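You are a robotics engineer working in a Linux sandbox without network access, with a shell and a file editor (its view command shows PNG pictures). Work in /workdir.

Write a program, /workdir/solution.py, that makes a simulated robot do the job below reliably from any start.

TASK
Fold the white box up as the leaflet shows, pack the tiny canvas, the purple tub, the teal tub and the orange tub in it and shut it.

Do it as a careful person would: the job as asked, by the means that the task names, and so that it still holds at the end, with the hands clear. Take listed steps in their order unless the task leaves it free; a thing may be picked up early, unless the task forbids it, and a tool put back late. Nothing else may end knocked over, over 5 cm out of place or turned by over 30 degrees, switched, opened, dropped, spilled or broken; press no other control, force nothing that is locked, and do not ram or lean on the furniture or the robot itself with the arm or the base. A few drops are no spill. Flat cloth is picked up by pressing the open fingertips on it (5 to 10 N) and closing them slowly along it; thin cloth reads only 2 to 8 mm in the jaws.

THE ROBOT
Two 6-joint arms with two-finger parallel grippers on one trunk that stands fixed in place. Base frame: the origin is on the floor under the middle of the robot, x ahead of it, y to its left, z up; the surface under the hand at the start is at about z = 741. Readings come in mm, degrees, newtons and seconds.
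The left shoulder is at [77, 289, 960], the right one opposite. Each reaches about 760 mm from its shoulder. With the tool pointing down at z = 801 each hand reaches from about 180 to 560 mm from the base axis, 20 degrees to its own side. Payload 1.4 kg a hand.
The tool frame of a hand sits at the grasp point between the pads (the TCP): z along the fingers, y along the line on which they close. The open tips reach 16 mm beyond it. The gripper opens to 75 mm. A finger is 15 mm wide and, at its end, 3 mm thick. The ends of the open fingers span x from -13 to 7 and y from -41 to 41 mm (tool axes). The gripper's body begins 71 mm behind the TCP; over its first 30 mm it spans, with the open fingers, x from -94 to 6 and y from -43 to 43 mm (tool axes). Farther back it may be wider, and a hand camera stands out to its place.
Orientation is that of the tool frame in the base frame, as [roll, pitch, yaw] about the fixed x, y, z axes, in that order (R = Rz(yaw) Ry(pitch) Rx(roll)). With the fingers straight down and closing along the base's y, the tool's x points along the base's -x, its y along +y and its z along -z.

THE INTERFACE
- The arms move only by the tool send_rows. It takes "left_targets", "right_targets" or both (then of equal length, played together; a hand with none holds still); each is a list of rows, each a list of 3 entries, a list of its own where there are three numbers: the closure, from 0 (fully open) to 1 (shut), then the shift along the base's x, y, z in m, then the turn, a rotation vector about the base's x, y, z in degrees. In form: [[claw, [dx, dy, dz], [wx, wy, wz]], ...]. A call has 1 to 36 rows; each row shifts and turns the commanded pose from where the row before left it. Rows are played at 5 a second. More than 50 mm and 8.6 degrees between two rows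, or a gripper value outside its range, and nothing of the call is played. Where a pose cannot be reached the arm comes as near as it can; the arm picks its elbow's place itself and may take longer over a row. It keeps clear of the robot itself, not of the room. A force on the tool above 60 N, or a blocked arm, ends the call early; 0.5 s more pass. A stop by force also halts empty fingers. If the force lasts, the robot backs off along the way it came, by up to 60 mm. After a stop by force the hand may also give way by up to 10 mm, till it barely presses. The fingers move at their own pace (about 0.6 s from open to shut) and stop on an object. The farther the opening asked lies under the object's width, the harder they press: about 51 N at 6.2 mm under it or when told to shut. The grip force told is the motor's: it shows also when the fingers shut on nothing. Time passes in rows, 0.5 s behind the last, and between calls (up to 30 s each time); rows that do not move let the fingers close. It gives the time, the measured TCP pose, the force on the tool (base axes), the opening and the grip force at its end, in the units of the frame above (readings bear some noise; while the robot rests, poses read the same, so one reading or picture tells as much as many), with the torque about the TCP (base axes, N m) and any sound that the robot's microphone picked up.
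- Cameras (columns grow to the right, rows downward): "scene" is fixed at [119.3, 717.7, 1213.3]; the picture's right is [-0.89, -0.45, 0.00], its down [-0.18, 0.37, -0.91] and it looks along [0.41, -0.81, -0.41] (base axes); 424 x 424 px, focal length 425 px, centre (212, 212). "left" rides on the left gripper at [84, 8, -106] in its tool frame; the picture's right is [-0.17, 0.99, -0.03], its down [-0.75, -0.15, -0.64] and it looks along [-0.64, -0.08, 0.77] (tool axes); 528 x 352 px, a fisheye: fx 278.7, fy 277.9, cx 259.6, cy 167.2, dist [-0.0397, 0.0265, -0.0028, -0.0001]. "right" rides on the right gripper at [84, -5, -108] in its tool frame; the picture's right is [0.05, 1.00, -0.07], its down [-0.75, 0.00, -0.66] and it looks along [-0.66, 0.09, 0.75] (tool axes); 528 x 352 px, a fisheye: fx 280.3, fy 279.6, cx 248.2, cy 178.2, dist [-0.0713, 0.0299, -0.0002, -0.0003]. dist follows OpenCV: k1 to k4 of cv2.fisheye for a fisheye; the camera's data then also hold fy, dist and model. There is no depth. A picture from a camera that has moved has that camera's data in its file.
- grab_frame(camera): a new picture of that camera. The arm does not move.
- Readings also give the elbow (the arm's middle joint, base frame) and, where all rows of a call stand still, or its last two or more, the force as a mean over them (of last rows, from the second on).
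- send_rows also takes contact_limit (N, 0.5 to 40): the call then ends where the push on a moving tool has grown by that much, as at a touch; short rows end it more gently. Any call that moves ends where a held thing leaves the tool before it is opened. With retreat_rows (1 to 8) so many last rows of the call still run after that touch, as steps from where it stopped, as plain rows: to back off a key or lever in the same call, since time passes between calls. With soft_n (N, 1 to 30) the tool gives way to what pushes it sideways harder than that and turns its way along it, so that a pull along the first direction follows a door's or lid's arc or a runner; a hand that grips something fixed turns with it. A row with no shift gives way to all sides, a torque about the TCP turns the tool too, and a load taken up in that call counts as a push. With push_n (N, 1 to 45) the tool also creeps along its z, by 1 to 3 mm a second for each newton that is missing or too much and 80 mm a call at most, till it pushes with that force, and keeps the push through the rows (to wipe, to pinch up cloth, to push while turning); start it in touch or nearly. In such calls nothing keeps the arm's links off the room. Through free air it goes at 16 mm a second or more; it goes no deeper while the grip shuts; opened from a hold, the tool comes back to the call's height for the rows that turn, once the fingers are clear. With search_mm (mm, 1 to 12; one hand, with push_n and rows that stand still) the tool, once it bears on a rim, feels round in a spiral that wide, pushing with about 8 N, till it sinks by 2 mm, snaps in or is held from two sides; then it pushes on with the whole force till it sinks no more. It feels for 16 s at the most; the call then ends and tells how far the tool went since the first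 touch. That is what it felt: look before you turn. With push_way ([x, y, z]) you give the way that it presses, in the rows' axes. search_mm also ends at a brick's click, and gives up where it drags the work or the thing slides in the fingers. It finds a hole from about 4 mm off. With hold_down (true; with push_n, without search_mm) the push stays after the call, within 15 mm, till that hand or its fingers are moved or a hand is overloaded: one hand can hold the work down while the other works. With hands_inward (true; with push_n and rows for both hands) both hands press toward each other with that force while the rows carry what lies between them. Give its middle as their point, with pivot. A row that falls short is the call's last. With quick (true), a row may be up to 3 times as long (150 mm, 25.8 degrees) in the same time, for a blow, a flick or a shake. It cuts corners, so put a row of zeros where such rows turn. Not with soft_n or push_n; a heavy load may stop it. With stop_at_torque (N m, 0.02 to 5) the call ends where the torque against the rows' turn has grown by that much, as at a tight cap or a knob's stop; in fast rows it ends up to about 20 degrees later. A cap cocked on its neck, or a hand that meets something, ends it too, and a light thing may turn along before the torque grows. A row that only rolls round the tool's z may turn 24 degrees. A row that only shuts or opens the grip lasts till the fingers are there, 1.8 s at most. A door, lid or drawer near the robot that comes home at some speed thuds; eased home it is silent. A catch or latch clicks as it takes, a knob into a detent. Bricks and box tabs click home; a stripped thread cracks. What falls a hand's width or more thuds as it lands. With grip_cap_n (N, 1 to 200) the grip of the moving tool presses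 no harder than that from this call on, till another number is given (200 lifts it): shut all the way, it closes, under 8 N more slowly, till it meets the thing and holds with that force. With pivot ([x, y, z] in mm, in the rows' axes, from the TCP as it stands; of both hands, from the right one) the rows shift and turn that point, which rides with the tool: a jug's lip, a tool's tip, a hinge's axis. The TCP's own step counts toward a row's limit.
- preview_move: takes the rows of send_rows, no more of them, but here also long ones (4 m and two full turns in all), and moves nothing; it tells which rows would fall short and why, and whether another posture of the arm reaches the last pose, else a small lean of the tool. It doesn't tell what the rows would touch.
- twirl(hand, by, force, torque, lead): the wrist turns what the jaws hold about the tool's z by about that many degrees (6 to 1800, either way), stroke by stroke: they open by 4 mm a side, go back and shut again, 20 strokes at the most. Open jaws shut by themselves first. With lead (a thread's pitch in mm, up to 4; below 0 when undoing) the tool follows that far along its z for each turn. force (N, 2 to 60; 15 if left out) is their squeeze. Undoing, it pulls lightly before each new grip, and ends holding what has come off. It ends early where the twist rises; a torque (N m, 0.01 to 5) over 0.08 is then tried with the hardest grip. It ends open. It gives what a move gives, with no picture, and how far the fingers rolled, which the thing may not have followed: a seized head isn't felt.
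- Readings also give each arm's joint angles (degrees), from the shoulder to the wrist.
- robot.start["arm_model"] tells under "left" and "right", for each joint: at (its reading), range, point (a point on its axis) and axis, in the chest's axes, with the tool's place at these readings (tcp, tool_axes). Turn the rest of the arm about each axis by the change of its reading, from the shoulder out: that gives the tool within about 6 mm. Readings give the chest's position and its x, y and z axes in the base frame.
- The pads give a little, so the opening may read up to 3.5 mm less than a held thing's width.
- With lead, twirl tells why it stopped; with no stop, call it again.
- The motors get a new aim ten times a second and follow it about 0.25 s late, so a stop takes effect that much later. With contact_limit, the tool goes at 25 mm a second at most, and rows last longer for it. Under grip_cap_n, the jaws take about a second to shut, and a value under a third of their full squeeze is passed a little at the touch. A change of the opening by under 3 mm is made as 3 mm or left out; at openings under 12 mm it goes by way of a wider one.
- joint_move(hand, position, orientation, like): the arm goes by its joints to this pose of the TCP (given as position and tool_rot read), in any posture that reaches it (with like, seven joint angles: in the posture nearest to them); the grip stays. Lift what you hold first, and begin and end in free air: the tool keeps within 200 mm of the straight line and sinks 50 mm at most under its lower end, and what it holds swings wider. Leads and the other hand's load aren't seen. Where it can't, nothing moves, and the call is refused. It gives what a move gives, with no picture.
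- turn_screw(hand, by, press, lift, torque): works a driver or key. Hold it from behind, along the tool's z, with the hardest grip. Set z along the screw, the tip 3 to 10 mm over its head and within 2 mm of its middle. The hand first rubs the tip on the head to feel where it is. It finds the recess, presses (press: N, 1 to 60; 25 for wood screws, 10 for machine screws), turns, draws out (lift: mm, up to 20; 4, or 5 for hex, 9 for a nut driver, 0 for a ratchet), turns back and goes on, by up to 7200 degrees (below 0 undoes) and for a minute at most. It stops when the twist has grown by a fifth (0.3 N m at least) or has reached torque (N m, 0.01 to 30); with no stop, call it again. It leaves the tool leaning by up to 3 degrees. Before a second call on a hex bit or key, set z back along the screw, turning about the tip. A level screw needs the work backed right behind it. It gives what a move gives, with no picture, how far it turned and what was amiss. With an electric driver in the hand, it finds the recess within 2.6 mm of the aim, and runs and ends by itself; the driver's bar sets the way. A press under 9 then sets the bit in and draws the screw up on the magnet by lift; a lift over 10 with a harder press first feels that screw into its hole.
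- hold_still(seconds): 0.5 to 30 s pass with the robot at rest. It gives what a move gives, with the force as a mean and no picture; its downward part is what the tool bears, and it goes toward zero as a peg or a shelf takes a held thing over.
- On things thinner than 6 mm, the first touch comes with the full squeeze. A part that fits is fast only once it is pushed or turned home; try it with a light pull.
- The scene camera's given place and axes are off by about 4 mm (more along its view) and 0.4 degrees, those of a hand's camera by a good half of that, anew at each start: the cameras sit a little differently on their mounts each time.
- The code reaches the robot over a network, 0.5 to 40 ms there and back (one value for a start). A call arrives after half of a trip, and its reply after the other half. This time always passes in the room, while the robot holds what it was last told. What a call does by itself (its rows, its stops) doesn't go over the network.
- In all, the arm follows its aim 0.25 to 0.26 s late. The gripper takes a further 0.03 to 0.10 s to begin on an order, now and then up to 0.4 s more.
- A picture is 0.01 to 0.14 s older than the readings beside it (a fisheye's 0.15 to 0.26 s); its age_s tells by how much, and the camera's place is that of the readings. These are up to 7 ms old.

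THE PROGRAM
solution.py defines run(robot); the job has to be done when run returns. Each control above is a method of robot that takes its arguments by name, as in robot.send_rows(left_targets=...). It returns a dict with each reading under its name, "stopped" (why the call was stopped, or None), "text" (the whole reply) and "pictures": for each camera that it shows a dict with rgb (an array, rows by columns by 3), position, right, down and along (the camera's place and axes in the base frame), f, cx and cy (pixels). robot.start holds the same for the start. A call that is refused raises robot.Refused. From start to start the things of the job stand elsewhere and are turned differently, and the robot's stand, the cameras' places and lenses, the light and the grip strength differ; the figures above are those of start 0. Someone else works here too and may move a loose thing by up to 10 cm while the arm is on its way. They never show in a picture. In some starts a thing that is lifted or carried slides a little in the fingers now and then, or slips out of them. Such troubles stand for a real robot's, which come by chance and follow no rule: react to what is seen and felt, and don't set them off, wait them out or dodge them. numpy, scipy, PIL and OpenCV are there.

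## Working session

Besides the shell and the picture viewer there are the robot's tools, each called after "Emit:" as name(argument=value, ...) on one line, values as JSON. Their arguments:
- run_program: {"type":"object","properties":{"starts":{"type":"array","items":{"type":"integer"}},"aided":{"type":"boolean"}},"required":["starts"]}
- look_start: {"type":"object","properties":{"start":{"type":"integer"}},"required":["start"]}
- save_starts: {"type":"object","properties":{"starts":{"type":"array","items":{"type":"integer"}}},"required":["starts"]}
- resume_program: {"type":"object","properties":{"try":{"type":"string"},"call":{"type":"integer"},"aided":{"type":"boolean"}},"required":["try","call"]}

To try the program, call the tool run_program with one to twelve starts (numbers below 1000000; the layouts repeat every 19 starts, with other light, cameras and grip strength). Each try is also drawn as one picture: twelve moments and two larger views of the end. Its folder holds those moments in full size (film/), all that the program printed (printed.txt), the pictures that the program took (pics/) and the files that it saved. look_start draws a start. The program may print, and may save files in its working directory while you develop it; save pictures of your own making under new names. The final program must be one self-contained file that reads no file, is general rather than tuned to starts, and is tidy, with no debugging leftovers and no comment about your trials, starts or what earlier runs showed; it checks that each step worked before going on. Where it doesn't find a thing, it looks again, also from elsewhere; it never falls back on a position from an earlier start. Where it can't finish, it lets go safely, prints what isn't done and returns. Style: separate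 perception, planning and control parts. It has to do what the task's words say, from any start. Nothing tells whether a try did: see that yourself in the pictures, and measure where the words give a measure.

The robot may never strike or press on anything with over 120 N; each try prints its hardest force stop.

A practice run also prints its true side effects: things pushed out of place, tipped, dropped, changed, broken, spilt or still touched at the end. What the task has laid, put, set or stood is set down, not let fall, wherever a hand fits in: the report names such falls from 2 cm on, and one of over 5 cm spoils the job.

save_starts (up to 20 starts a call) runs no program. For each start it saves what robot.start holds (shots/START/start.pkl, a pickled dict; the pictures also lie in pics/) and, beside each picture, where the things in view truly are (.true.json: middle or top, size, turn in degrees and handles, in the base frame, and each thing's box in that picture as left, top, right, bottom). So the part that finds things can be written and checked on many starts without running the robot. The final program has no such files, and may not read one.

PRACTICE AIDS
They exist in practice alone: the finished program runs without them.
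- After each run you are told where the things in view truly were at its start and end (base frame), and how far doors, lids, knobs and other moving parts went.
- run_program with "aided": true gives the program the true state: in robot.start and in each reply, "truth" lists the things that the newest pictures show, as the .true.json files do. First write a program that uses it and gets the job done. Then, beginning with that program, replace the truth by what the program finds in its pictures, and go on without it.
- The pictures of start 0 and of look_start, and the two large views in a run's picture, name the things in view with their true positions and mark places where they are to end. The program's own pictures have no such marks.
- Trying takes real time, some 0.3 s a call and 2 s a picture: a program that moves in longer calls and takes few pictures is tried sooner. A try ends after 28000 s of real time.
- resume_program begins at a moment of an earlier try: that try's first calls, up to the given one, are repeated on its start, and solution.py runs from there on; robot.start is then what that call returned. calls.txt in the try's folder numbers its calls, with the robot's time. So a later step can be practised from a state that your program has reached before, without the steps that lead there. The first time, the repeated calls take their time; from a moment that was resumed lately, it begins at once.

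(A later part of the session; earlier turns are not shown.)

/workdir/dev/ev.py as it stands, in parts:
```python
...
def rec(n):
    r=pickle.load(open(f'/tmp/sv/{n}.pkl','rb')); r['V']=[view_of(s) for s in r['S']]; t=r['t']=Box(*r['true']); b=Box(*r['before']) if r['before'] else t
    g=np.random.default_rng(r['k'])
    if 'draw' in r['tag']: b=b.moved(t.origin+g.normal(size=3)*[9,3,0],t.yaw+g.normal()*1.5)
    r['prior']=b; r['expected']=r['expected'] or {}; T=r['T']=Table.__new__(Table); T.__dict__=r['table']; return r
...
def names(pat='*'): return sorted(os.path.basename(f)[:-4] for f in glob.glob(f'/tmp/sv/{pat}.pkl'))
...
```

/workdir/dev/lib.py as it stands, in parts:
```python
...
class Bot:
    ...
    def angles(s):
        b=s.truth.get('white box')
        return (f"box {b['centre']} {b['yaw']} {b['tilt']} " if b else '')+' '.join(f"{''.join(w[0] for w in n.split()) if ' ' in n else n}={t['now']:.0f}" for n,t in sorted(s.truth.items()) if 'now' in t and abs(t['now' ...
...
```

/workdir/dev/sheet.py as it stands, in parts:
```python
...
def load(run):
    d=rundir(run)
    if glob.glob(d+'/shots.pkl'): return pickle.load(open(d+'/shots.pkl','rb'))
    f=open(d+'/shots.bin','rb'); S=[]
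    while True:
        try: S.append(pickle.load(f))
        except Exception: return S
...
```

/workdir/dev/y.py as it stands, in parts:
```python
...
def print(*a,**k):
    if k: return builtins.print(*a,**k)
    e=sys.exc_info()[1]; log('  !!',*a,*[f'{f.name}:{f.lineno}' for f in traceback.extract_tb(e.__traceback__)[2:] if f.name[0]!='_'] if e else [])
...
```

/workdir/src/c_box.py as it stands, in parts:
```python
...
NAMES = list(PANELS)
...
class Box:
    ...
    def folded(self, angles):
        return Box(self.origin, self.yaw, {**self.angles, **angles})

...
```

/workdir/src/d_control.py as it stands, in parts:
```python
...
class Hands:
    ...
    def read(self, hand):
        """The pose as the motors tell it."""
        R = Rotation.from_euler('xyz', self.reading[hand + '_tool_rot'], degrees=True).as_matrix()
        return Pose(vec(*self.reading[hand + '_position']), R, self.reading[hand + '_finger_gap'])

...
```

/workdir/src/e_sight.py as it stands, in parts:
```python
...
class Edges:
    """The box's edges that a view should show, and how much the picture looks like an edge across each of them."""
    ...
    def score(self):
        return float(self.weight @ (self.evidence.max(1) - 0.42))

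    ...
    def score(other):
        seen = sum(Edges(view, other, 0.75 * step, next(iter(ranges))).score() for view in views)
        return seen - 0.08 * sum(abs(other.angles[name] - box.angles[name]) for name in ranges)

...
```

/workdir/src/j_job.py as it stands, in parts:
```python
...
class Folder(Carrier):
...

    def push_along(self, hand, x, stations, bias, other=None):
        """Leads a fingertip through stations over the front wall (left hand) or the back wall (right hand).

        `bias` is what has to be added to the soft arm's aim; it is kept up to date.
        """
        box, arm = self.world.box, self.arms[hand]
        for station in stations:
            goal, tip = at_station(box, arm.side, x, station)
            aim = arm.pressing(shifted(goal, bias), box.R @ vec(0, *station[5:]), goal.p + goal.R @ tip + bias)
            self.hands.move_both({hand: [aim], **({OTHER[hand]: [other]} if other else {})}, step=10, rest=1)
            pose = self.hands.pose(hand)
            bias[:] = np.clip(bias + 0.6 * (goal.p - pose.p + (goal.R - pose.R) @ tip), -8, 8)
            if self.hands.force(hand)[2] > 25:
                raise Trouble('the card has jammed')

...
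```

```bash
cd /workdir/dev && for s in 25 35 37 34 20 26; do echo "=== $s"; n=$(cut -d' ' -f1 ../runs/072_start$s/state_shut.txt); grep -E 'tuck_lid|push_along|approach|settle|shut' ../runs/072_start$s/trace.txt | awk -v a=$((n+24)) -v b=$((n+48)) '{n=substr($1,2)+0; if(n>=a&&n<=b){$2="";$NF="";print}}' | sed -E 's/:[0-9]+ / /; s/\.[0-9]([, ])/\1/g; s/ +/ /g; s/push_along/p/' | cut -c1-70 | tr '\n' ';' ; echo; done 2>&1 | head -c 9000; cat n.py | head -60
```

```text
=== 25
#688 tuck_lid l -31,123,51 31,124,51 g60.1/60 f0 F-1,0,0 ;#689 p r 0,-80,39 0,-40,78 g52.9/54 f1 F-1,-1,2 ;#693 tuck_lid l -32,65,122 30,65,122 g60.1/60 f0 F1,1,-1 ;#694 approach l -32,59,119 30,59,119 g60.1/60 f0 F1,2,0 ;#695 settle l -33,57,118 30,57,118 g60.1/60 f0 F0,2,0 ;#696 p r -2,-79,39 -1,-39,78 g52.9/54 f0 F2,-3,1 ;#696 p l -33,57,118 30,57,118 g60.1/60 f0 F0,2,1 ;#697 p r -1,-77,40 -1,-33,75 g52.9/53 f0 F-1,0,2 ;#697 p l -31,65,82 31,65,82 g60.1/60 f0 F0,0,1 ;#698 p r -1,-76,41 -1,-30,72 g52.9/52 f0 F-2,-2,2 ;#698 p l -32,66,69 31,66,69 g60.1/60 f0 F0,1,1 ;#699 p r -1,-72,42 -1,-26,69 g50.2/51 f0 F-1,-3,8 ;#699 p l -32,72,61 31,72,61 g60.1/60 f0 F1,0,0 ;#700 p r -2,-68,43 -2,-21,68 g50.2/50 f2 F-1,-3,10 ;#700 p l -32,77,59 30,77,59 g60.1/60 f0 F-1,0,-1 ;#701 tuck_lid l -33,114,78 29,114,78 g60.1/60 f0 F-2,0,1 ;#702 p r 0,-76,34 0,-27,55 g50.4/49 f2 F0,0,7 ;#703 p r -0,-74,35 0,-27,55 g47.7/48 f2 F2,1,10 ;#704 shut r -0,-74,35 -0,-27,55 g47.7/48 f2 F1,1,9 ;#705 shut r -2,-92,27 -1,-20,55 g74.8/75 f1 F0,0,6 ;
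=== 35
#641 p r -0,-87,40 -0,-47,79 g52.8/54 f0 F-2,-2,1 ;#642 tuck_lid l -33,126,50 29,126,50 g59.7/60 f0 F-1,-1,-2 ;#643 p r 0,-80,39 0,-40,78 g53.1/54 f0 F0,-1,1 ;#647 tuck_lid l -31,63,124 30,63,124 g59.7/60 f0 F0,2,1 ;#648 approach l -32,57,120 31,57,120 g60.1/60 f0 F0,2,1 ;#649 settle l -32,55,118 31,55,118 g60.1/60 f0 F0,3,1 ;#650 p r -0,-83,37 -0,-44,76 g52.8/54 f0 F-2,-4,3 ;#650 p l -31,55,118 31,55,118 g59.7/60 f0 F0,3,2 ;#651 p r -0,-79,39 -0,-35,74 g53.1/53 f0 F-1,-1,1 ;#651 p l -31,65,79 31,65,79 g59.7/60 f0 F-1,1,1 ;#652 p r 0,-77,40 0,-30,71 g53.1/52 f0 F-2,-1,2 ;#652 p l -31,68,65 31,68,65 g60.1/60 f0 F1,1,0 ;#653 p r -0,-74,41 0,-28,68 g50.2/51 f0 F0,-4,8 ;#653 p l -31,73,57 31,73,57 g59.7/60 f0 F-1,0,-1 ;#654 p r -1,-71,42 -0,-24,68 g50.2/50 f1 F-1,-3,9 ;#654 p l -32,80,56 30,80,56 g60.1/60 f1 F0,0,-2 ;#655 tuck_lid l -33,114,80 28,114,79 g59.7/60 f0 F0,0,-1 ;#656 p r 1,-76,34 2,-27,56 g50.2/49 f2 F0,0,8 ;#657 p r 0,-73,36 1,-27,56 g47.9/48 f2 F-1,0,9 ;#658 shut r 0,-73,35 1,-27,56 g47.9/48 f2 F-1,0,8 ;#659 shut r 0,-93,27 0,-21,55 g74.9/75 f2 F0,-1,8 ;
=== 37
#638 p r 0,-87,41 0,-46,79 g52.9/54 f0 F-2,-2,1 ;#639 tuck_lid l -31,128,51 31,128,52 g59.9/60 f0 F-1,-1,0 ;#640 p r 2,-81,39 2,-40,78 g52.9/54 f0 F-2,-2,2 ;#644 tuck_lid l -33,64,126 29,65,126 g59.9/60 f0 F0,1,0 ;#645 approach l -33,58,121 29,58,121 g59.9/60 f0 F0,2,0 ;#646 settle l -33,55,119 29,55,119 g59.9/60 f0 F-1,1,1 ;#647 settle l -28,53,120 34,54,121 g59.9/60 f0 F-1,1,0 ;#648 settle l -31,54,120 31,55,120 g59.9/60 f0 F1,1,1 ;#649 p r 0,-81,39 -0,-41,78 g52.9/54 f0 F1,-3,4 ;#649 p l -31,54,120 31,55,120 g59.9/60 f0 F1,2,0 ;#650 p r 0,-78,40 -0,-34,75 g52.9/53 f0 F0,-1,2 ;#650 p l -32,65,81 30,66,81 g59.9/60 f0 F0,0,1 ;#651 p r 1,-76,40 -0,-30,71 g52.9/52 f0 F0,0,2 ;#651 p l -33,66,68 29,67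,68 g59.9/60 f0 F-1,0,1 ;#652 p r 0,-74,42 -0,-28,69 g50.2/51 f1 F-2,-3,6 ;#652 p l -33,72,61 29,73,61 g59.9/60 f0 F-1,0,-1 ;#653 p r -0,-69,43 -1,-23,68 g50.2/50 f2 F-2,-4,11 ;#653 p l -33,79,59 29,80,59 g59.9/60 f1 F-2,1,-2 ;#654 tuck_lid l -33,115,78 29,116,79 g59.9/60 f0 F0,0,-1 ;#655 p r 3,-78,35 3,-30,57 g50.4/49 f2 F-2,0,6 ;#656 p r 2,-76,36 1,-29,55 g47.9/48 f2 F0,0,8 ;#657 shut r 2,-76,36 1,-29,55 g47.7/48 f2 F-1,0,8 ;#658 shut r 2,-96,28 1,-22,55 g74.9/75 f1 F0,0,6 ;
=== 34
#717 p r -0,-84,41 -0,-44,80 g52.9/54 f0 F-1,-2,1 ;#718 tuck_lid l -31,126,49 31,126,48 g60.0/60 f0 F-2,0,0 ;#719 p r 1,-79,39 1,-39,79 g53.1/54 f0 F-2,-1,2 ;#723 tuck_lid l -32,62,123 31,62,123 g60.0/60 f0 F0,1,1 ;#724 approach l -32,57,121 30,57,121 g60.0/60 f0 F-1,1,0 ;#725 settle l -32,55,122 30,55,121 g60.0/60 f0 F0,0,1 ;#726 p r -1,-78,40 -1,-39,80 g52.9/54 f1 F-1,-3,2 ;#726 p l -32,55,122 30,55,121 g60.0/60 f0 F0,2,1 ;#727 p r 1,-75,39 1,-32,75 g52.9/53 f0 F-1,-1,2 ;#727 p l -31,63,82 31,64,83 g60.0/60 f0 F0,0,2 ;#728 p r 0,-73,39 0,-28,71 g53.1/52 f1 F2,-2,6 ;#728 p l -32,66,68 30,66,68 g60.1/60 f1 F0,2,1 ;#729 p r 0,-71,41 0,-25,69 g50.2/51 f2 F-2,-2,7 ;#729 p l -32,72,61 30,73,61 g60.0/60 f0 F-1,1,-1 ;#730 p r -1,-65,42 -1,-19,68 g50.4/50 f2 F0,-3,10 ;#730 p l -33,79,59 30,79,59 g60.0/60 f0 F-2,2,-2 ;#731 tuck_lid l -33,116,75 29,116,74 g60.1/60 f1 F-2,2,-2 ;#732 p r -2,-64,44 -2,-17,68 g50.4/49 f1 F-1,-5,16 ;#733 p r -3,-62,45 -3,-16,67 g47.9/48 f2 F-1,-4,18 ;#734 shut r -3,-62,45 -3,-16,67 g47.9/48 f2 F0,-4,17 ;#735 shut r -3,-78,36 -3,-7,69 g75.0/75 f1 F-1,-4,16 ;
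=== 20
#653 p r -0,-86,40 -0,-46,79 g52.9/54 f0 F0,-1,1 ;#654 tuck_lid l -32,124,49 29,124,49 g59.4/60 f0 F-2,-1,1 ;#655 p r 0,-80,38 0,-40,77 g52.9/54 f0 F-1,-2,2 ;#659 tuck_lid l -34,67,115 28,67,115 g59.4/60 f0 F-1,2,1 ;#660 approach l -34,61,113 28,61,113 g59.4/60 f0 F1,2,0 ;#661 settle l -32,58,113 30,59,113 g59.4/60 f1 F-2,1,0 ;#662 p r -1,-82,37 -0,-42,76 g52.9/54 f0 F0,-4,3 ;#662 p l -32,58,113 30,59,113 g59.4/60 f0 F0,2,0 ;#663 p r -1,-79,39 -1,-36,74 g52.9/53 f0 F-1,-2,2 ;#663 p l -31,63,80 31,64,80 g59.4/60 f0 F0,1,1 ;#664 p r -0,-79,39 -0,-32,69 g52.9/52 f0 F-1,-3,3 ;#664 p l -31,66,67 31,67,66 g59.4/60 f0 F-1,1,0 ;#665 p r -0,-76,39 -0,-30,65 g50.0/51 f0 F-2,-3,4 ;#665 p l -31,72,60 31,73,60 g59.4/60 f0 F-1,2,1 ;#666 p r -0,-77,38 -0,-29,60 g50.0/50 f0 F1,-2,5 ;#666 p l -31,79,59 31,79,59 g59.4/60 f0 F-1,3,-1 ;#667 tuck_lid l -34,110,78 28,110,78 g59.4/60 f0 F0,0,-1 ;#668 p r 0,-81,33 0,-31,53 g50.2/49 f1 F-2,0,3 ;#669 p r 0,-79,36 0,-31,52 g47.2/48 f0 F-2,-1,5 ;#670 shut r 0,-79,36 0,-31,52 g47.2/48 f1 F-1,-1,5 ;#671 shut r -0,-91,31 -0,-18,58 g75.1/75 f0 F1,0,0 ;
=== 26
#647 p r -1,-87,41 -1,-46,79 g52.8/54 f0 F-1,-3,1 ;#648 tuck_lid l -32,123,50 30,123,51 g60.0/60 f0 F-1,-1,-1 ;#649 p r 0,-82,38 -0,-42,77 g53.0/54 f0 F-1,-1,2 ;#653 tuck_lid l -29,65,118 33,65,119 g60.0/60 f0 F0,1,-1 ;#654 approach l -29,59,114 33,59,114 g60.0/60 f0 F-1,2,1 ;#655 settle l -29,58,112 33,58,112 g60.0/60 f0 F0,2,0 ;#656 p r -0,-84,37 -0,-43,76 g52.8/54 f0 F-2,-3,2 ;#656 p l -29,58,112 33,58,112 g60.0/60 f0 F0,2,1 ;#657 p r -0,-85,38 -0,-40,72 g52.8/53 f0 F-2,-3,2 ;#657 p l -29,63,78 33,64,79 g60.0/60 f0 F0,2,1 ;#658 p r 2,-82,39 2,-34,69 g52.8/52 f0 F-1,-3,3 ;#658 p l -30,65,64 32,66,65 g60.0/60 f0 F0,0,1 ;#659 p r 2,-79,39 2,-33,64 g49.8/51 f0 F0,-1,2 ;#659 p l -30,71,58 32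,72,58 g60.0/60 f0 F0,2,1 ;#660 p r 2,-79,40 2,-31,61 g49.8/50 f0 F-2,-4,4 ;#660 p l -30,75,59 32,76,59 g60.0/60 f0 F-2,0,0 ;#661 tuck_lid l -30,108,81 32,109,81 g60.0/60 f0 F0,-1,-1 ;#662 p r 4,-83,34 4,-34,53 g50.0/49 f0 F-2,0,2 ;#663 p r 4,-81,36 3,-33,52 g47.2/48 f1 F-1,-2,4 ;#664 shut r 4,-81,36 3,-33,52 g47.2/48 f0 F-1,-1,4 ;#665 shut r 4,-98,30 4,-23,53 g75.0/75 f0 F0,-1,2 ;

# ---- dev harness
import pickle, builtins, glob, traceback, time, sys
np.set_printoptions(precision=1,suppress=True,linewidth=220)
_LOG=[]
def log(*a): builtins.print(*a,**(dict(file=_LOG[0],flush=True) if _LOG else {}))
TRUE={'far side':'left side','near side':'right side','far front ear':'left front ear','near front ear':'right front ear','far back ear':'left back ear','near back ear':'right back ear','front':'front wall','top':'wall top','inner':'inner wall','back':'back wall','lid':'lid','flap':'lid flap','far wing':'left lid wing','near wing':'right lid wing'}
def short(n): return ''.join(w[0] for w in n.split()) if ' ' in n else n
class Spy:
    def __init__(s,r):
        s.r=r; s.start={k:v for k,v in r.start.items() if k!='truth'}; s.Refused=r.Refused; s.n=0; s.angles={}; s.box=None; s.items={}; s.fresh=set(); s.tilt=0; s.z=None; s.k=0; s.note(r.start); s.f=open('shots.bin','wb')
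    def note(s,o):
        T={t['name'].replace('white box ',''):t for t in o.get('truth') or []}
        for k,v in TRUE.items():
            if v in T: s.angles[k]=T[v]['now']; s.fresh.add(k)
        for k,t in T.items():
            if 'tub' in k or 'canvas' in k or 'leaflet' in k: s.items[k]=t
        if s.box and 'back wall' not in T:
            if 'lid' in T:
                q=s.box.local(vec(*T['lid']['pivot'])); s.angles['back']=atan2(q[2]-.8,-79.7-q[1]) if 'white box' in T and q[2]>6 else s.angles.get('back',0)
        if 'white box' in T:
            t=T['white box']; s.tilt=t['tilt']; s.fresh.add('floor')
            if s.z is None: s.z=t['centre'][2]-.8
            b=Box((0,0,0),0,s.angles); A=[vec(0,0,0)];B=[t['centre']]
            for k,v in TRUE.items():
                if v in T and 'wing' not in k and 'ear' not in k: A.append(b.hinge(k)[0]);B.append(T[v]['pivot'])
            A,B=np.array(A)[:,:2],np.array(B)[:,:2]; a,c=A-A.mean(0),B-B.mean(0); y0=wrap(t['yaw']+180)
            y=atan2(np.sum(a[:,0]*c[:,1]-a[:,1]*c[:,0]),np.sum(a*c)) if len(A)>2 else y0; y=np.clip(y,y0-.5,y0+.5)
            c=np.clip(B.mean(0)-rot_z(y)[:2,:2]@A.mean(0),B[0]-.5,B[0]+.5); s.box=Box((*c,s.z),y,s.angles)
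        elif s.box: s.box=s.box.folded(s.angles)
        s.T=T
    def send_rows(s,**k):
        s.n+=1; s.fresh=set(); o=s.r.send_rows(**k)
        extra=[l for l in o['text'].split('\n') if not l.startswith(('left_','right_','chest','t:','stops so far','heard: click')) and 'joints allow' not in l]
        if extra and 'left the tool' not in str(extra): log(f'  #{s.n}',str(extra)[:170])
        o.pop('truth',None); return o
    def hold_still(s,**k): s.n+=1; return s.r.hold_still(**k)
    def grab_frame(s,camera):
        s.n+=1; o=s.r.grab_frame(camera=camera); s.note(o); o.pop('truth',None); return o
_view_init=View.__init__
def _vi(v,name,pic,H):
    _view_init(v,name,pic,H); s=H.robot; v.k=s.k; s.k+=1
    tag='/'.join(f.name for f in traceback.extract_stack()[:-1] if f.name not in('<module>','run','view','<listcomp>','main','w') and 'solution' in f.filename)
    pickle.dump(dict(cam=name,pic=pic,tag=tag,n=s.n,o={k:x for k,x in H.reading.items() if k not in('pictures','text','truth')},sent={h:tuple(H.sent[h]) for h in HANDS},T=s.T,box=s.box and (s.box.origin,s.box.yaw,dict(s.angles)),items=dict(s.items),
        extra={**{h:H.arms[h].errors for h in HANDS},'scene':H.scene_errors},gauge=getattr(s,'gauge',None)),s.f); s.f.flush()
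View.__init__=_vi
```

```bash
cd /workdir/dev && for d in ../runs/06[89]_* ../runs/07*; do l=$(awk '/^shut/{f=1} f' $d/log.txt 2>/dev/null| grep -E 'lid=[4-6][0-9].*|!!' | head -3 | cut -c1-60 | tr '\n' '|'); [ -n "$l" ] && echo "$(basename $d) $l"; done; cat ../src/d_control.py
```

```text
068_start19   s190 381,68/0 e0,1 back=90 lid=55 fbe=90(-7) |
068_start21   s240 374,71/-1 e-1,2 back=90 lid=59 |
068_start29   s196 377,69/0 e0,2 back=90 lid=56 fs=89(+6) |
072_start20   s196 372,69/-1 e0,2 back=90 lid=54 |
072_start25   s189 368,72/-2 e-1,4 back=90(-3) lid=52(+3) fbe=90(-7) |  s192 367,89/-2 e1,-2 back=82 lid=53(+46) flap=60(+31) |  !! shut: the lid does not stay shut|
072_start26   s183 374,70/1 e1,0 back=90 lid=54 |
072_start27   s188 363,72/-2 e0,2 back=90 lid=57 |  !! shut: the lid does not stay shut|  !! shut: the box is not where it was take_stock:1684 draw_|
072_start30   s214 382,64/-1 e0,2 back=90 lid=57 |
072_start31   s171 359,56/0 e0,1 back=90 lid=57 |
072_start33   s189 355,67/-1 e0,2 back=90 lid=56 fbe=90(-7) |
072_start34   s193 398,71/-1 e0,3 back=90 lid=51(+3) |  !! shut: the lid does not stay shut|  !! shut: the box is not where it was survey:1468|
072_start35   s178 368,72/-1 e0,2 back=90(-3) lid=52(+3) |  s181 368,92/0 e1,0 back=83(-6) lid=58(+6) flap=60(+30) |  !! shut: the lid does not stay shut|
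072_start36   s170 396,73/-0 e0,3 back=90 lid=58 |
072_start37   s185 380,71/1 e0,2 back=90 lid=51 fbe=90(-6) |  s188 380,87/2 e0,0 back=83(-5) lid=56(+5) flap=58(+34) |  !! shut: the lid does not stay shut|
# ========================================================================================= control

def between(start, goal, step, turn=8.0):
    """Poses on the straight way from one pose to another, the first left out."""
    w = turn_of(goal.R @ start.R.T)
    count = int(max(norm(goal.p - start.p) / step, norm(w) / turn)) + 1
    return [Pose(start.p + (goal.p - start.p) * k / count, rot(w * k / count) @ start.R, goal.gap) for k in range(1, count + 1)]


class Hands:
    """Moves the two hands through true poses and keeps the newest readings."""

    def __init__(self, robot):
        self.robot, self.reading = robot, robot.start
        self.arms = {hand: Arm(hand, robot.start['chest position']) for hand in HANDS}
        self.sent = {hand: self.read(hand) for hand in HANDS}
        self.scene_errors, self.clicks, self.unsure = np.zeros(6), 0, set()

    def read(self, hand):
        """The pose as the motors tell it."""
        R = Rotation.from_euler('xyz', self.reading[hand + '_tool_rot'], degrees=True).as_matrix()
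        return Pose(vec(*self.reading[hand + '_position']), R, self.reading[hand + '_finger_gap'])

    def pose(self, hand):
        p, R, gap = self.read(hand)
        return Pose(*self.arms[hand].actual(p, R, self.sent[hand]), gap)

    def aim(self, hand):
        p, R, gap = self.sent[hand]
        return Pose(*self.arms[hand].actual(p, R), gap)

    def force(self, hand):
        return vec(*self.reading.get(hand + '_mean force', self.reading[hand + '_contact_force']))

    def move(self, hand, *poses, **options):
        self.move_both({hand: poses}, **options)

    def move_both(self, ways, step=30.0, turn=8.0, rest=0, **options):
        """Goes straight from pose to pose, by `step` mm and `turn` degrees a row at most, then stands for `rest` rows."""
        self.play({hand: self.motor_poses(hand, poses, step, turn) for hand, poses in ways.items()}, rest, options)

    def play(self, rows, rest, options):
        count = max(len(poses) for poses in rows.values()) + rest
        rows = {hand: poses + poses[-1:] * (count - len(poses)) for hand, poses in rows.items()}
        for first in range(0, count, 36):
            self.send({hand: poses[first:first + 36] for hand, poses in rows.items()}, options)

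    def grip(self, hand, gap, rest=1, **options):
        self.send({hand: [self.sent[hand]._replace(gap=gap)] * (1 + rest)}, options)

    def rise(self, hand, height):
        self.move(hand, self.arms[hand].raised(self.aim(hand), height))
        self.hang_free(hand)

    def hang_free(self, hand):
        """A stop leaves the motors' aim in doubt; in free air it is what they read."""
        if hand in self.unsure:
            self.grip(hand, self.sent[hand].gap)
            self.sent[hand] = self.read(hand)._replace(gap=self.sent[hand].gap)
            self.unsure.remove(hand)

    def approach(self, hand, goal):
        """Goes straight to a pose nearby, with the sag that the arm shows now made up for, and settles there."""
        aim = shifted(goal, Z * np.clip(self.aim(hand).p[2] - self.pose(hand).p[2], 0, 8))
        self.move(hand, aim if self.arms[hand].reaches(aim) else goal, step=12, rest=1)
        self.settle(hand, goal)

    def settle(self, hand, goal, within=1.3, most=12.0):
        """Asks for more than the goal, by `most` mm at the most, till the soft arm has got there."""
        for _ in range(3):
            miss = goal.p - self.pose(hand).p
            if norm(miss) < within:
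                break
            aim = self.aim(hand)
            extra = aim.p + miss - goal.p
            aim = shifted(aim, miss - extra * max(0.0, 1 - most / max(norm(extra), 1e-6)))
            if self.arms[hand].reaches(aim):
                self.move(hand, aim, rest=1)

    def motor_poses(self, hand, poses, step, turn):
        arm, last, asked = self.arms[hand], self.aim(hand), [self.sent[hand]]
        for goal in poses:
            for pose in between(last, goal, step, turn):
                p, R = arm.nominal(pose.p, pose.R)
                if arm.margin(p, R) < 0.3:
                    raise Trouble(f'the {hand} hand cannot reach {np.round(pose.p)}')
                asked += between(asked[-1], Pose(p, R, pose.gap), 49.0, 8.5)
            last = goal
        return asked[1:]

    def aim_after_stop(self, hand):
        """A stop sets the motors' aim to where the arm is, but for a little of its downward push."""
        return shifted(self.read(hand), -Z * np.clip(self.force(hand)[2] / 2, 0, 10))

    def send(self, poses, options):
        targets = {}
        for hand, way in poses.items():
            targets[hand + '_targets'] = [
                [float(np.clip(1 - b.gap / OPEN, 0, 1)), ((b.p - a.p) / 1000).tolist(), turn_of(b.R @ a.R.T).tolist()]
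                for a, b in zip([self.sent[hand]] + way, way)]
        try:
            self.reading = self.robot.send_rows(**targets, **options)
        except self.robot.Refused as refusal:
            raise Trouble(f'a move was refused: {refusal}')
        self.clicks += self.reading['text'].count('click')
        short = self.reading['stopped'] or ('out of reach' in self.reading['text'] and 'out of reach')
        ways = {**{hand: [self.sent[hand]] * len(way) for hand in HANDS}, **poses}
        self.sent = {hand: self.aim_after_stop(hand)._replace(gap=way[-1].gap) if short else way[-1] for hand, way in ways.items()}
        self.unsure.update(HANDS if short else ())
        if short and 'left the tool' in short:
            # Card that gives way between the fingers reads like a lost load; whoever carries a thing checks the gap.
            row = re.search(r'row (\d+)', self.reading['text'])
            done = min(int(row.group(1)) if row else 1, len(way) - 1)
            self.play({hand: between(self.sent[hand], way[done], 12.0, 2.5) + way[done + 1:] for hand, way in ways.items()}, 0, options)
        elif short:
            raise Trouble(f'a move ended early: {short}')
```

```bash
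cd /workdir/src && grep -n "^def \|^class " e_sight.py && sed -n '/^def swing/,/^def find_blank/p' e_sight.py
```

```text
5:def sample(image, uv):
11:class View:
84:class Edges:
144:def slide(views, box, span=24, turn=6):
159:def swing(views, box, ranges, step=2.0):
171:def fit(views, box, spread, play=(0.7, 0.2), reaches=(6, 4, 3, 2, 2)):
200:def spreads(shift, turn, angles):
204:def track(views, box, ranges):
217:def follow_box(views, box, expected):
223:def search_box(views, box):
234:def ground_at(z):
238:def cell_of(points):
243:def footprint(box):
250:def distance_to(mask):
254:def tint(colours):
260:def from_above(view, z):
266:def find_blank(views, z):
292:def find_tip(view, tip):
320:class Calibration:
def swing(views, box, ranges, step=2.0):
    """Tries panels, each carried by the one before, at all angles in their ranges. Gives the box at the best."""
    def score(other):
        seen = sum(Edges(view, other, 0.75 * step, next(iter(ranges))).score() for view in views)
        return seen - 0.08 * sum(abs(other.angles[name] - box.angles[name]) for name in ranges)

    return max((box.folded(dict(zip(ranges, angles))) for angles in product(*(np.arange(*ends, step) for ends in ranges.values()))), key=score)


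Fit = namedtuple('Fit', 'box views covariance support count')


def fit(views, box, spread, play=(0.7, 0.2), reaches=(6, 4, 3, 2, 2)):
    """Fits the box's place, heading and angles, and each camera's place, to the edges in the views.

    `spread` tells how far x, y, the heading and each panel's angle may be off; `play` the same for a camera.
    """
    views = [copy(view) for view in views]
    prior = np.diag(np.r_[spread, np.tile(np.repeat(play, 3), len(views))] ** -2.0)
    total, own = np.zeros(len(prior)), len(spread)
    for reach in reaches:
        normal, pull, hits, count = prior.copy(), -prior @ total, 0.0, 1e-6
        for k, view in enumerate(views):
            edges = Edges(view, box, reach)
            offset, trust = edges.found()
            slopes = np.zeros((len(offset), len(prior)))
            slopes[:, :3] = np.c_[edges.pixels_per_mm[:, :2], edges.per_degree(box.origin, Z)]
            for j, name in enumerate(NAMES[1:], 1):
                slopes[:, 2 + j] = edges.per_degree(*box.hinge(name)) * CARRIES[j, edges.panel]
            slopes[:, own + 6 * k:][:, :6] = -np.c_[edges.pixels_per_mm, np.transpose([edges.per_degree(view.p, a) for a in (X, Y, Z)])]
            normal += slopes.T * trust @ slopes
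            pull += slopes.T @ (trust * offset)
            hits, count = hits + trust.sum(), count + edges.weight.sum()
        step = np.linalg.solve(normal, pull)
        total += step
        box = Box(box.origin + vec(*step[:2], 0), box.yaw + step[2], {name: box.angles[name] + a for name, a in zip(NAMES[1:], step[3:own])})
        for view, change in zip(views, step[own:].reshape(-1, 6)):
            view.p, view.R = view.p + change[:3], rot(change[3:]) @ view.R
    return Fit(box, views, np.linalg.inv(normal), hits / count, hits)


def spreads(shift, turn, angles):
    return np.r_[shift, shift, turn, [angles.get(name, 0.01) for name in NAMES[1:]]]


def track(views, box, ranges):
    """Finds the box near where it is thought to be, with some panels anywhere in their ranges; or gives None."""
    spread = spreads(5, 2, {**dict.fromkeys(box.loose(), 1.0), **dict.fromkeys(ranges, 4.0)})
    box = fit(views, slide(views, box)[0], spread, play=(1.5, 0.3)).box.folded({name: box.angles[name] for name in ranges})
    for name in ranges:
        if name == 'back':
            box = swing(views, box, {part: ranges[part] for part in ('back', 'lid')}, 4.0)
        elif name != 'lid':
            box = swing(views, box, {name: ranges[name]})
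    found = fit(views, box, spread, play=(1.5, 0.3), reaches=(5, 4, 3, 2, 2))
    return found if found.support > 0.4 and found.count > 60 else None


def follow_box(views, box, expected):
    """Finds the box after some panels have been moved toward the expected angles, whether they followed or not."""
    ends = {name: sorted((angle, box.angles[name])) + vec(-12, 18) for name, angle in expected.items()}
    return track(views, box.folded(expected), {name: np.clip(ends[name], *TRAVEL[name]) for name in expected})


def search_box(views, box):
    """Finds a box that may have slid and turned, and whose panels may all have moved."""
    shifts = product(range(-90, 91, 45), range(-90, 91, 45), (-11, 0, 11))
    box, _ = max((slide(views, box.moved(box.origin + vec(x, y, 0), box.yaw + yaw)) for x, y, yaw in shifts), key=lambda pair: pair[1])
    return track(views, box, {name: TRAVEL[name] for name in box.free()})


CELL = 4.0
GROUND = np.stack(np.meshgrid(np.arange(60, 900, CELL), np.arange(-760, 700, CELL), indexing='ij'), -1)


def ground_at(z):
    return np.dstack([GROUND, np.full(GROUND.shape[:2], z)])


def cell_of(points):
    """The column and row in the table's map."""
    return ((points[..., :2] - GROUND[0, 0]) / CELL)[..., ::-1]


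def footprint(box):
    mask = np.zeros(GROUND.shape[:2], np.uint8)
    for name, panel in PANELS.items():
        cv2.fillPoly(mask, [np.round(cell_of(box.on(name, panel.outline))).astype(np.int32)], 1)
    return mask > 0


def distance_to(mask):
    return ndimage.distance_transform_edt(~mask) * CELL


def tint(colours):
    """A colour without its brightness: red and blue against green, as logarithms."""
    logs = np.log(colours + 6.0)
    return logs[..., ::2] - logs[..., 1:2]


def from_above(view, z):
    """The picture laid onto the table's map, and which cells it shows."""
    points = ground_at(z)
    return sample(view.smooth, view.project(points)), view.sees(points)


def find_blank(views, z):
```

```bash
cd /workdir/dev && awk '/^shut/{f=1} f' ../runs/072_start27/log.txt | cut -c1-150; python3 sheet.py 72:27 "[186,187,188,189,190,191]" 0.9
```

```text
shut #639 t1042
  s182 364,72/-2 e1,1 
  s185 364,72/-2 e1,2 
  s188 363,72/-2 e0,2 back=90 lid=57 
  s191 363,72/-2 e-1,2 back=88(-5) lid=94(+5) flap=59(+31) 
  !! shut: the lid does not stay shut
  SEARCHBOX
  s194 363,72/-2 e0,4 flap=59(-50) fw=88(-23) nw=90(-27) 
  s197 363,72/-2 e0,4 flap=59(-48) fw=88(-24) nw=90(-27) 
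  draw l fs 380,65 lean 0,0,0 room96
  s200 363,72/-2 e-8,1 flap=85(-77) fw=88(-24) nw=90(-27) 
  draw l fs 380,65 lean 0,0,0 room96
  SEARCHBOX
  s203 363,72/-2 e-28,4 flap=86(-77) fw=88(+16) nw=90(-15) 
  draw l fs 380,65 lean 0,0,0 room96
  SEARCHBOX
  s206 363,72/-2 e-35,4 flap=86(-80) fw=88(-10) nbe=90(-6) nw=90(-11) 
  draw l fs 380,65 lean 0,0,0 room96
  SEARCHBOX
  lost 209
  !! shut: the box is not where it was take_stock:1684 draw_box:1673 draw_toward:1662 survey:1468
  SEARCHBOX
  s212 363,72/-2 e19,32 flap=87(-14) fw=89(-38) nw=90(-10) 
  s215 363,72/-2 e20,32 flap=87(-15) fw=88(-38) nw=90(-10) 
  draw l fs 380,65 lean 0,0,0 room96
  s218 363,72/-2 e-5,-1 flap=85(-14) fw=88(-37) nw=88(-7) 
  draw l fs 380,65 lean 0,0,0 room96
  s221 363,72/-2 e-9,0 flap=85(-14) fw=88(-37) nw=88(-6) 
  draw l fs 380,65 lean 0,0,0 room96
  s224 363,72/-2 e31,1 flap=86(-14) fw=88(-37) 
  s227 363,72/-2 e27,1 flap=86(-13) fw=88(-37) 
  s230 363,72/-2 e27,1 back=88(-6) lid=93(+6) 
  !! shut: the lid does not stay shut
  SEARCHBOX
  s233 363,72/-2 e27,1 flap=87(-11) 
  s236 363,72/-2 e26,2 flap=87(-14) 
  s239 363,72/-2 e27,5 back=88 lid=92 
END #880 t1526 real 1932
```

View /workdir/v/s.png

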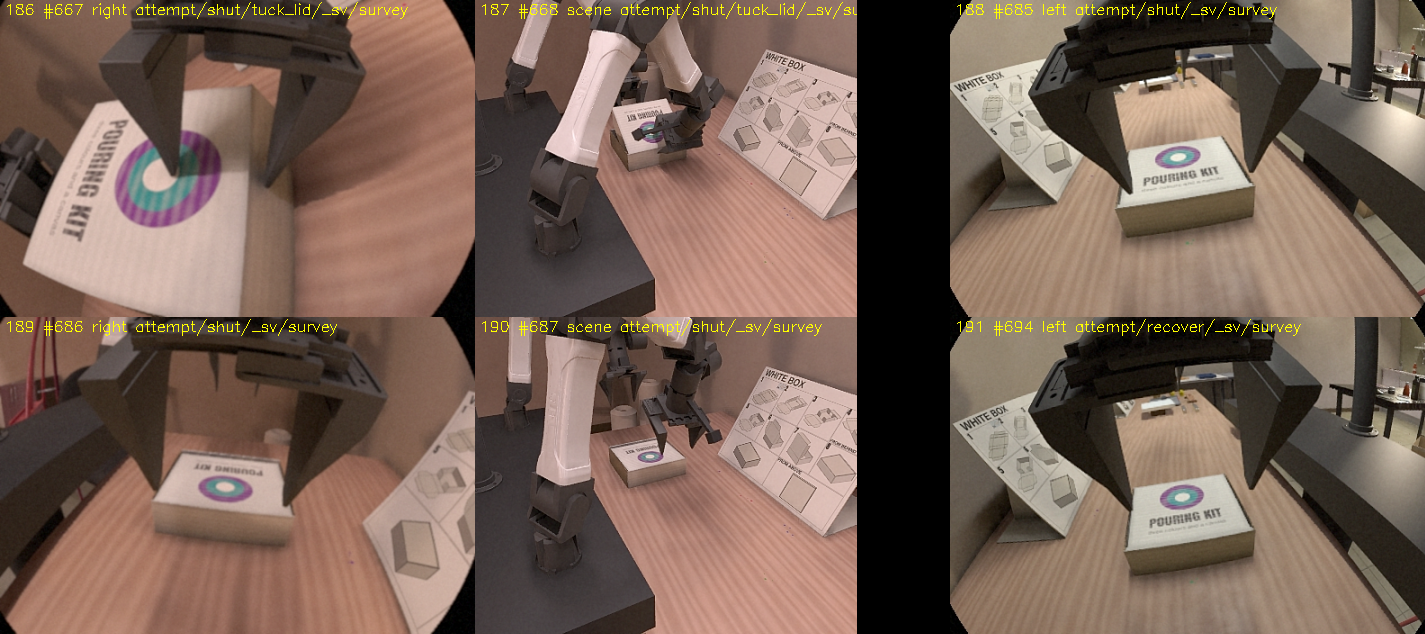

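```bash
cd /workdir/src && sed -n 11,157p e_sight.py; cat ../dev/p.py; sed -n 1,60p ../dev/ev.py; cat ../dev/mkdata.py
```

```text
class View:
    """One picture, with its camera's true place and the parts of the robot that may stand in its way."""

    def __init__(self, name, picture, hands):
        self.name, self.rgb = name, np.asarray(picture['rgb'])
        self.focal, self.centre = vec(picture['f'], picture.get('fy', picture['f'])), vec(picture['cx'], picture['cy'])
        self.fisheye = picture.get('dist')
        u, _, vt = np.linalg.svd(np.c_[picture['right'], picture['down'], picture['along']])
        self.mount = vec(*picture['position']), u @ vt
        self.arm = hands.arms.get(name)
        if self.arm:
            p, R, self.gap = hands.read(name)
            self.mount = (self.mount[0] - p) @ R, R.T @ self.mount[1]
            self.joints = self.arm.loaded_joints(p, R, hands.sent[name])
        self.locate(hands)
        self.bulk = np.vstack([hands.arms[hand].capsules(hands.pose(hand))[:9 if hand == name else None] for hand in HANDS])
        self.smooth = cv2.GaussianBlur(self.rgb.astype(np.float32), (0, 0), 0.8)
        tones = self.smooth @ np.float32([[0, 0.8], [0.2, 0.2], [0.8, 0]]) + 10
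        level = cv2.blur(cv2.dilate(tones, np.ones((7, 7))), (5, 5))
        self.slopes = np.dstack([np.gradient(tones, axis=axis) / level for axis in (1, 0)])

    def locate(self, hands):
        self.p, self.R = self.place(self.arm.errors if self.arm else hands.scene_errors)

    def place(self, errors):
        """The camera's position and axes, given the errors of what it stands on."""
        shift, turn = errors[-6:-3], rot(errors[-3:])
        p, R = self.arm.bent(*self.joints, errors) if self.arm else (np.zeros(3), np.eye(3))
        return p + R @ (self.mount[0] + shift), R @ turn @ self.mount[1]

    def lens(self, points):
        if self.fisheye is None:
            return points[..., :2] / np.maximum(points[..., 2:], 1e-6) * self.focal + self.centre
        radius = np.maximum(np.hypot(points[..., 0], points[..., 1]), 1e-9)
        return points[..., :2] * (self.bend(np.arctan2(radius, points[..., 2])) / radius)[..., None] * self.focal + self.centre

    def bend(self, angle):
        k, square = self.fisheye, np.minimum(angle ** 2, 2.0)
        return angle * (1 + square * (k[0] + square * (k[1] + square * (k[2] + square * k[3]))))

    def project(self, points):
        return self.lens((points - self.p) @ self.R)

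    def rays(self, uv):
        flat = (uv - self.centre) / self.focal
        radius = np.maximum(norm(flat), 1e-9)[..., None]
        angles = np.linspace(0, 1.5, 301)
        angle = np.arctan(radius) if self.fisheye is None else np.interp(radius, self.bend(angles), angles)
        return np.concatenate([flat * np.sin(angle) / radius, np.cos(angle)], -1) @ self.R.T

    def on_level(self, uv, z):
        rays = self.rays(uv)
        return self.p + rays * (z - self.p[2]) / np.minimum(rays[..., 2:], -0.02)

    def frames(self, uv, border=4):
        """Which pixels lie inside the picture and inside a fisheye's circle."""
        size = vec(*self.rgb.shape[1::-1])
        inside = ((uv > border) & (uv < size - border)).all(-1)
        return inside if self.fisheye is None else inside & (norm((uv - self.centre) / self.focal) < 1.0)

    def sees(self, points):
        """Which points are in the picture and not behind the robot."""
        seen = self.frames(self.project(points))
        for z in BODY[1:]:
            part = np.clip((z - points[..., 2]) / (self.p[2] - points[..., 2]), 0, 1)
            seen &= points[..., 0] + (self.p[0] - points[..., 0]) * part > BODY[0]
        clear = segment_distance(self.p, points[seen, None], self.bulk[:, :3], self.bulk[:, 3:6]) - self.bulk[:, 6]
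        seen[seen] = clear.min(1) > 1.0
        return seen


# ================================================================================= perception: box

class Edges:
    """The box's edges that a view should show, and how much the picture looks like an edge across each of them."""

    STEP = 0.5

    def __init__(self, view, box, reach, panel='floor'):
        frames = [box.frame(name) for name in NAMES]
        index = np.flatnonzero(CARRIES[NAMES.index(panel), RIM_PANEL])
        R, t = (np.array(column)[RIM_PANEL[index]] for column in zip(*frames))
        points = np.einsum('nij,nj->ni', R, RIM_PLACE[index]) + t
        facing = np.sign((R[:, :, 2] * (view.p - points)).sum(1))
        points += R[:, :, 2] * facing[:, None] * CARD / 2
        folded = vec(*box.angles.values())[RIM_CREASE[index]] > 35
        keep = (RIM_CREASE[index] < 0) | (folded & (facing < 0))
        keep[keep] = view.sees(points[keep])
        keep[keep] = ~box.hides(points[keep], view.p)
        self.index, self.points, R = index[keep], points[keep], R[keep]
        self.panel = RIM_PANEL[self.index]
        outward = np.einsum('nij,nj->ni', R, RIM_OUTWARD[self.index])
        self.uv = view.project(self.points)
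        per_mm = np.stack([view.project(self.points + axis * 0.1) - self.uv for axis in (X, Y, Z)], -1) * 10
        along = np.einsum('nij,nj->ni', per_mm, np.cross(R[:, :, 2], outward)) * facing[keep, None]
        self.weight = np.minimum(1.0, norm(along) * RIM_SPACING / 4)
        self.across = unit(along)[:, ::-1] * [-1, 1]
        self.pixels_per_mm = np.einsum('ni,nij->nj', self.across, per_mm)
        self.offsets = np.arange(-reach, reach + 0.1, self.STEP)
        self.evidence = np.zeros((0, len(self.offsets)))
        if keep.any():
            uv = self.uv[:, None] + self.offsets[:, None] * self.across[:, None]
            # A cut edge that faces the camera is a dark band; beyond it, or beyond an averted one, anything may show.
            band = np.maximum(-CARD * facing[keep] * (self.pixels_per_mm * R[:, :, 2]).sum(1), 0)
            darker = -self.change(view, uv, along)[..., 0]
            beyond = self.change(view, uv + (band[:, None] * self.across)[:, None], along)
            beyond = np.maximum(abs(beyond).max(-1), beyond[..., 1] - beyond[..., 0])
            strength = 0.6 * np.maximum(darker, 0) + 0.5 * beyond
            self.evidence = strength / (strength + 0.04)

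    def change(self, view, uv, along):
        """The change per pixel of the picture's bluish and reddish tones across the edges, less that along them."""
        slopes = sum(sample(view.slopes, uv + along[:, None] * k) for k in (-3, -1, 1, 3)).reshape(uv.shape + (2,)) / 4
        across, lengthwise = (np.einsum('ni,nkit->nkt', way, slopes) for way in (self.across, unit(along)))
        return np.sign(across) * np.maximum(abs(across) - 0.7 * abs(lengthwise), 0)

    def score(self):
        return float(self.weight @ (self.evidence.max(1) - 0.42))

    def found(self):
        """For each point, how many pixels off the edge was found, and how far that can be trusted."""
        reach = self.offsets[-1]
        peaks = self.evidence[:, 1:-1] * (self.evidence[:, 1:-1] >= np.maximum(self.evidence[:, :-2], self.evidence[:, 2:]))
        rows, best = np.arange(len(peaks)), (peaks * (1 - 0.3 * abs(self.offsets[1:-1]) / reach)).argmax(1)
        before, at, after = (self.evidence[rows, best + k] for k in range(3))
        offset = self.offsets[best + 1] + self.STEP * np.clip((before - after) / 2 / np.minimum(before - 2 * at + after, -1e-6), -1, 1)
        trust = np.clip((peaks[rows, best] - 0.3) / 0.35, 0, 1) / (1 + (offset / max(0.8, reach / 4)) ** 2)
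        return offset, self.weight * trust

    def per_degree(self, pivot, axis):
        return np.radians((np.cross(axis, self.points - pivot) * self.pixels_per_mm).sum(1))


def slide(views, box, span=24, turn=6):
    """Tries the box at all places and headings near the given one. Gives the best and its score."""
    grid = np.array(list(product(np.arange(-span, span + 1, 2.0), np.arange(-span, span + 1, 2.0), np.arange(-turn, turn + 0.1, 0.75))))
    scores = np.zeros(len(grid))
    for view in views:
        edges = Edges(view, box, 2 * span + 10)
        evidence = ndimage.maximum_filter1d(edges.evidence[::2], 7, axis=1)
        evidence = evidence - evidence.mean(1, keepdims=True)
        moves = np.c_[edges.pixels_per_mm[:, :2], edges.per_degree(box.origin, Z)][::2]
        columns = np.clip(((grid @ moves.T + edges.offsets[-1]) / Edges.STEP + 0.5).astype(int), 0, len(edges.offsets) - 1)
        scores += evidence[np.arange(len(moves)), columns] @ edges.weight[::2]
    x, y, yaw = grid[(scores - 0.03 * norm(grid * [1, 1, 3])).argmax()]
    return box.moved(box.origin + vec(x, y, 0), box.yaw + yaw), scores.max()

import glob,pickle,time,sys,json
for _f in sorted(glob.glob('/workdir/src/[a-z]_*.py')): exec(compile(open(_f).read(),_f,'exec'))
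from sheet import load,tile,rundir
np.set_printoptions(precision=1,suppress=True,linewidth=220)
def hands_for(o,errors=None,sent=None):
    class R: start=o
    H=Hands(R)
    if sent: H.sent={h:Pose(*sent[h]) for h in HANDS}
    for h in errors or ():
        if h=='scene': H.scene_errors=errors[h]
        else: H.arms[h].errors=errors[h]
    return H
def view_of(s,errors=None): return View(s['cam'],s['pic'],hands_for(s['o'],errors or s.get('extra'),s.get('sent')))
def short(n): return ''.join(w[0] for w in n.split()) if ' ' in n else n
def draw(v,box,k=1.5):
    im=cv2.resize(v.rgb[:,:,::-1],None,fx=k,fy=k,interpolation=cv2.INTER_CUBIC); e=Edges(v,box,2); o,t=e.found()
    for uv,w in zip(e.uv,t/e.weight): cv2.circle(im,tuple(((uv+.5)*k*16-8).astype(int)),16,(0,200,0) if w>.4 else (0,0,255),-1,cv2.LINE_AA,4)
    return im if v.name=='scene' else im[::-1,::-1].copy()
def start_of(i):
    d=pickle.load(open(f'/workdir/shots/{i}/start.pkl','rb')); T={}
    for c in ('scene','left','right'):
        for t in json.load(open(f'/workdir/shots/{i}/pics/000_{c}.true.json'))['things']: T[t['name']]=t
    return d,T
ALL=(0,1,2,4,5,7,9,10,13,15,16,17)
def surveyed(st):
    D=pickle.load(open(f'/tmp/sv{st}.pkl','rb')); b=Box(*D['box']); tb=Box(*D['true'][:2]); V=[view_of(s,D['E']) for s in D['S']]
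    return V,b,D['T'],lambda p:b.at(*tb.local(vec(*p)))
import os; os.environ['OMP_NUM_THREADS']='1'; os.environ['OPENBLAS_NUM_THREADS']='1'
exec(open('/workdir/dev/p.py').read()); cv2.setNumThreads(1)
from multiprocessing import Pool
def rec(n):
    r=pickle.load(open(f'/tmp/sv/{n}.pkl','rb')); r['V']=[view_of(s) for s in r['S']]; t=r['t']=Box(*r['true']); b=Box(*r['before']) if r['before'] else t
    g=np.random.default_rng(r['k'])
    if 'draw' in r['tag']: b=b.moved(t.origin+g.normal(size=3)*[9,3,0],t.yaw+g.normal()*1.5)
    r['prior']=b; r['expected']=r['expected'] or {}; T=r['T']=Table.__new__(Table); T.__dict__=r['table']; return r
def A(b,n): return b.angles[n]+(n=='inner')*b.angles['top']
def one(n):
    r=rec(n); t0=time.time(); f=estimate(r); b,t=f.box,r['t']
    return dict(fresh={k for k,v in TRUE.items() if any(v in s['T'] for s in r['S'])},n=n,tag=r['tag'],exp=r['expected'],e=np.r_[(b.origin-t.origin)[:2],b.yaw-t.yaw],est={k:A(b,k) for k in NAMES},true={k:A(t,k) for k in NAMES},sup=f.support,count=f.count,dt=time.time()-t0,moved=norm(r['prior'].origin-t.origin))
TRUE={'far side':'left side','near side':'right side','far front ear':'left front ear','near front ear':'right front ear','far back ear':'left back ear','near back ear':'right back ear','front':'front wall','top':'wall top','inner':'inner wall','back':'back wall','lid':'lid','flap':'lid flap','far wing':'left lid wing','near wing':'right lid wing','floor':'white box'}
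import inspect
exec(open('/workdir/src/e_sight.py').read().split('def track(')[1].split('\n\n\n')[0].replace('0.4 and found.count > 60','0').join(['def track(','']))
def prior(r):
    b,E=r['prior'],dict(r['expected'])
    if b.is_locked() or 'front' in E or r['t'].is_locked(): b=b.folded(LOCKED); E={k:v for k,v in E.items() if k not in LOCKED}
    else: b=b.folded({'top':0,'inner':A(b,'inner')})
    if 'back' in E:
        E.pop('flap',0)
        if E['back']<80: E={'back':33,'lid':-2}
        elif E['lid']>80: b=b.folded({'flap':90,'far wing':90,'near wing':90})
    return b,E
def estimate(r): return follow_box(r['V'],*prior(r))
def names(pat='*'): return sorted(os.path.basename(f)[:-4] for f in glob.glob(f'/tmp/sv/{pat}.pkl'))
def report(R,lim=6):
    print(len(R),'dt',np.mean([r['dt'] for r in R]).round(2),'pose rms',np.sqrt(np.mean([r['e']**2 for r in R],0)),'bad',[(r['n'],*r['e'].round().astype(int).tolist(),round(r['sup'],2)) for r in R if norm(r['e']*[1,1,3])>7 or r['sup']<.45 or r['count']<40][:14])
    print('support',np.percentile([100*r['sup'] for r in R],[0,1,3,10,50]),'count',np.percentile([r['count'] for r in R],[0,1,3,10,50]))
    for k in NAMES[1:]:
        if k=='top': continue
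        E=[(r['est'][k]-r['true'][k],r) for r in R if k in r['exp'] and k in r['fresh']]; O=[(r['est'][k]-r['true'][k],r) for r in R if k not in r['exp'] and k in r['fresh']]
        F=lambda E:[f"{r['n']}:{r['true'][k]:.0f}{e:+.0f}" for e,r in sorted(E,key=lambda x:-abs(x[0])) if abs(e)>lim]
        print(short(k),len(E),f"med {np.median([e for e,_ in E] or [0]):.1f} mad {np.median([abs(e) for e,_ in E] or [0]):.1f} bad{len(F(E))}",*F(E)[:7],f'| other{len(F(O))}',*F(O)[:3])
if __name__=='__main__':
    for f in sys.argv[2:]: exec(open(f).read())
    with Pool(2) as p: R=p.map(one,names(sys.argv[1]),4)
    pickle.dump(R,open('/tmp/R.pkl','wb')); report(R)
exec(open('/workdir/dev/p.py').read())
import os,zlib,base64
os.makedirs('/tmp/sv',exist_ok=True)
def recs(f):
    with open(f,'rb') as g:
        while 1:
            try: yield pickle.load(g)
            except Exception: return
for d in sys.argv[1:]:
    name=os.path.basename(d).replace('_start','_')[1:]; S=list(recs(d+'/shots.bin'))
    f=sorted(glob.glob(d+'/state_*'),key=os.path.getsize)[-1]; table=pickle.loads(zlib.decompress(base64.b64decode(open(f).read().split()[1])))['table']
    for r in recs(d+'/surveys.bin'):
        r['S']=S[r['k']-3:r['k']]; r['tag']=r['S'][0]['tag']; r['table']={k:table[k] for k in ('card','wood','edges','level')}; pickle.dump(r,open(f"/tmp/sv/{name}_{r['k']:03d}.pkl",'wb'))
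```

```bash
cd /workdir/dev && df -h /tmp | tail -1; ls /tmp/sv | wc -l; python3 mkdata.py ../runs/072_start{20,25,26,27,30,31,33,34,35,36,37} && cat > lidev.py <<'E'
exec(open('/workdir/dev/ev.py').read().split("if __name__")[0])
def pick(pat,tag):
    out=[]
    for n in names(pat):
        if int(n[-3:])<150: continue
        r=pickle.load(open(f'/tmp/sv/{n}.pkl','rb'))
        if tag in r['tag']: out.append(n)
    return out
E
python3 - <<'E'
exec(open('/workdir/dev/lidev.py').read())
N=pick('72*','shut/_sv'); print(N)
for n in N:
    r=rec(n); t=r['t']; V=r['V']
    b=t.folded(dict.fromkeys(NAMES[1:],90.))
    S=lambda b,reach:sum(Edges(v,b,reach,'back').score() for v in V)
    b2=b.folded({k:t.angles[k] for k in('back','lid')})
    print(n,round(t.angles['back']),round(t.angles['lid']),'shut',round(S(b,3)),'true',round(S(b2,3)),round(S(t,3)))
E
```

```text
/dev/vda        252G  9.6G   72G  12% /
742
['72_20_199', '72_25_192', '72_26_186', '72_27_191', '72_27_230', '72_27_239', '72_30_217', '72_31_174', '72_33_192', '72_34_196', '72_35_181', '72_36_173', '72_37_188']
72_20_199 88 94 shut 104 true 87 89
72_25_192 82 53 shut 56 true 64 81
72_26_186 88 94 shut 86 true 69 68
72_27_191 88 94 shut 68 true 72 75
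72_27_230 88 93 shut 21 true 27 27
72_27_239 88 92 shut 36 true 33 33
72_30_217 90 92 shut 49 true 59 60
72_31_174 90 91 shut 94 true 68 69
72_33_192 88 92 shut 108 true 108 110
72_34_196 48 38 shut 53 true 82 82
72_35_181 83 58 shut 81 true 91 114
72_36_173 90 92 shut 113 true 91 90
72_37_188 83 56 shut 74 true 114 119
```

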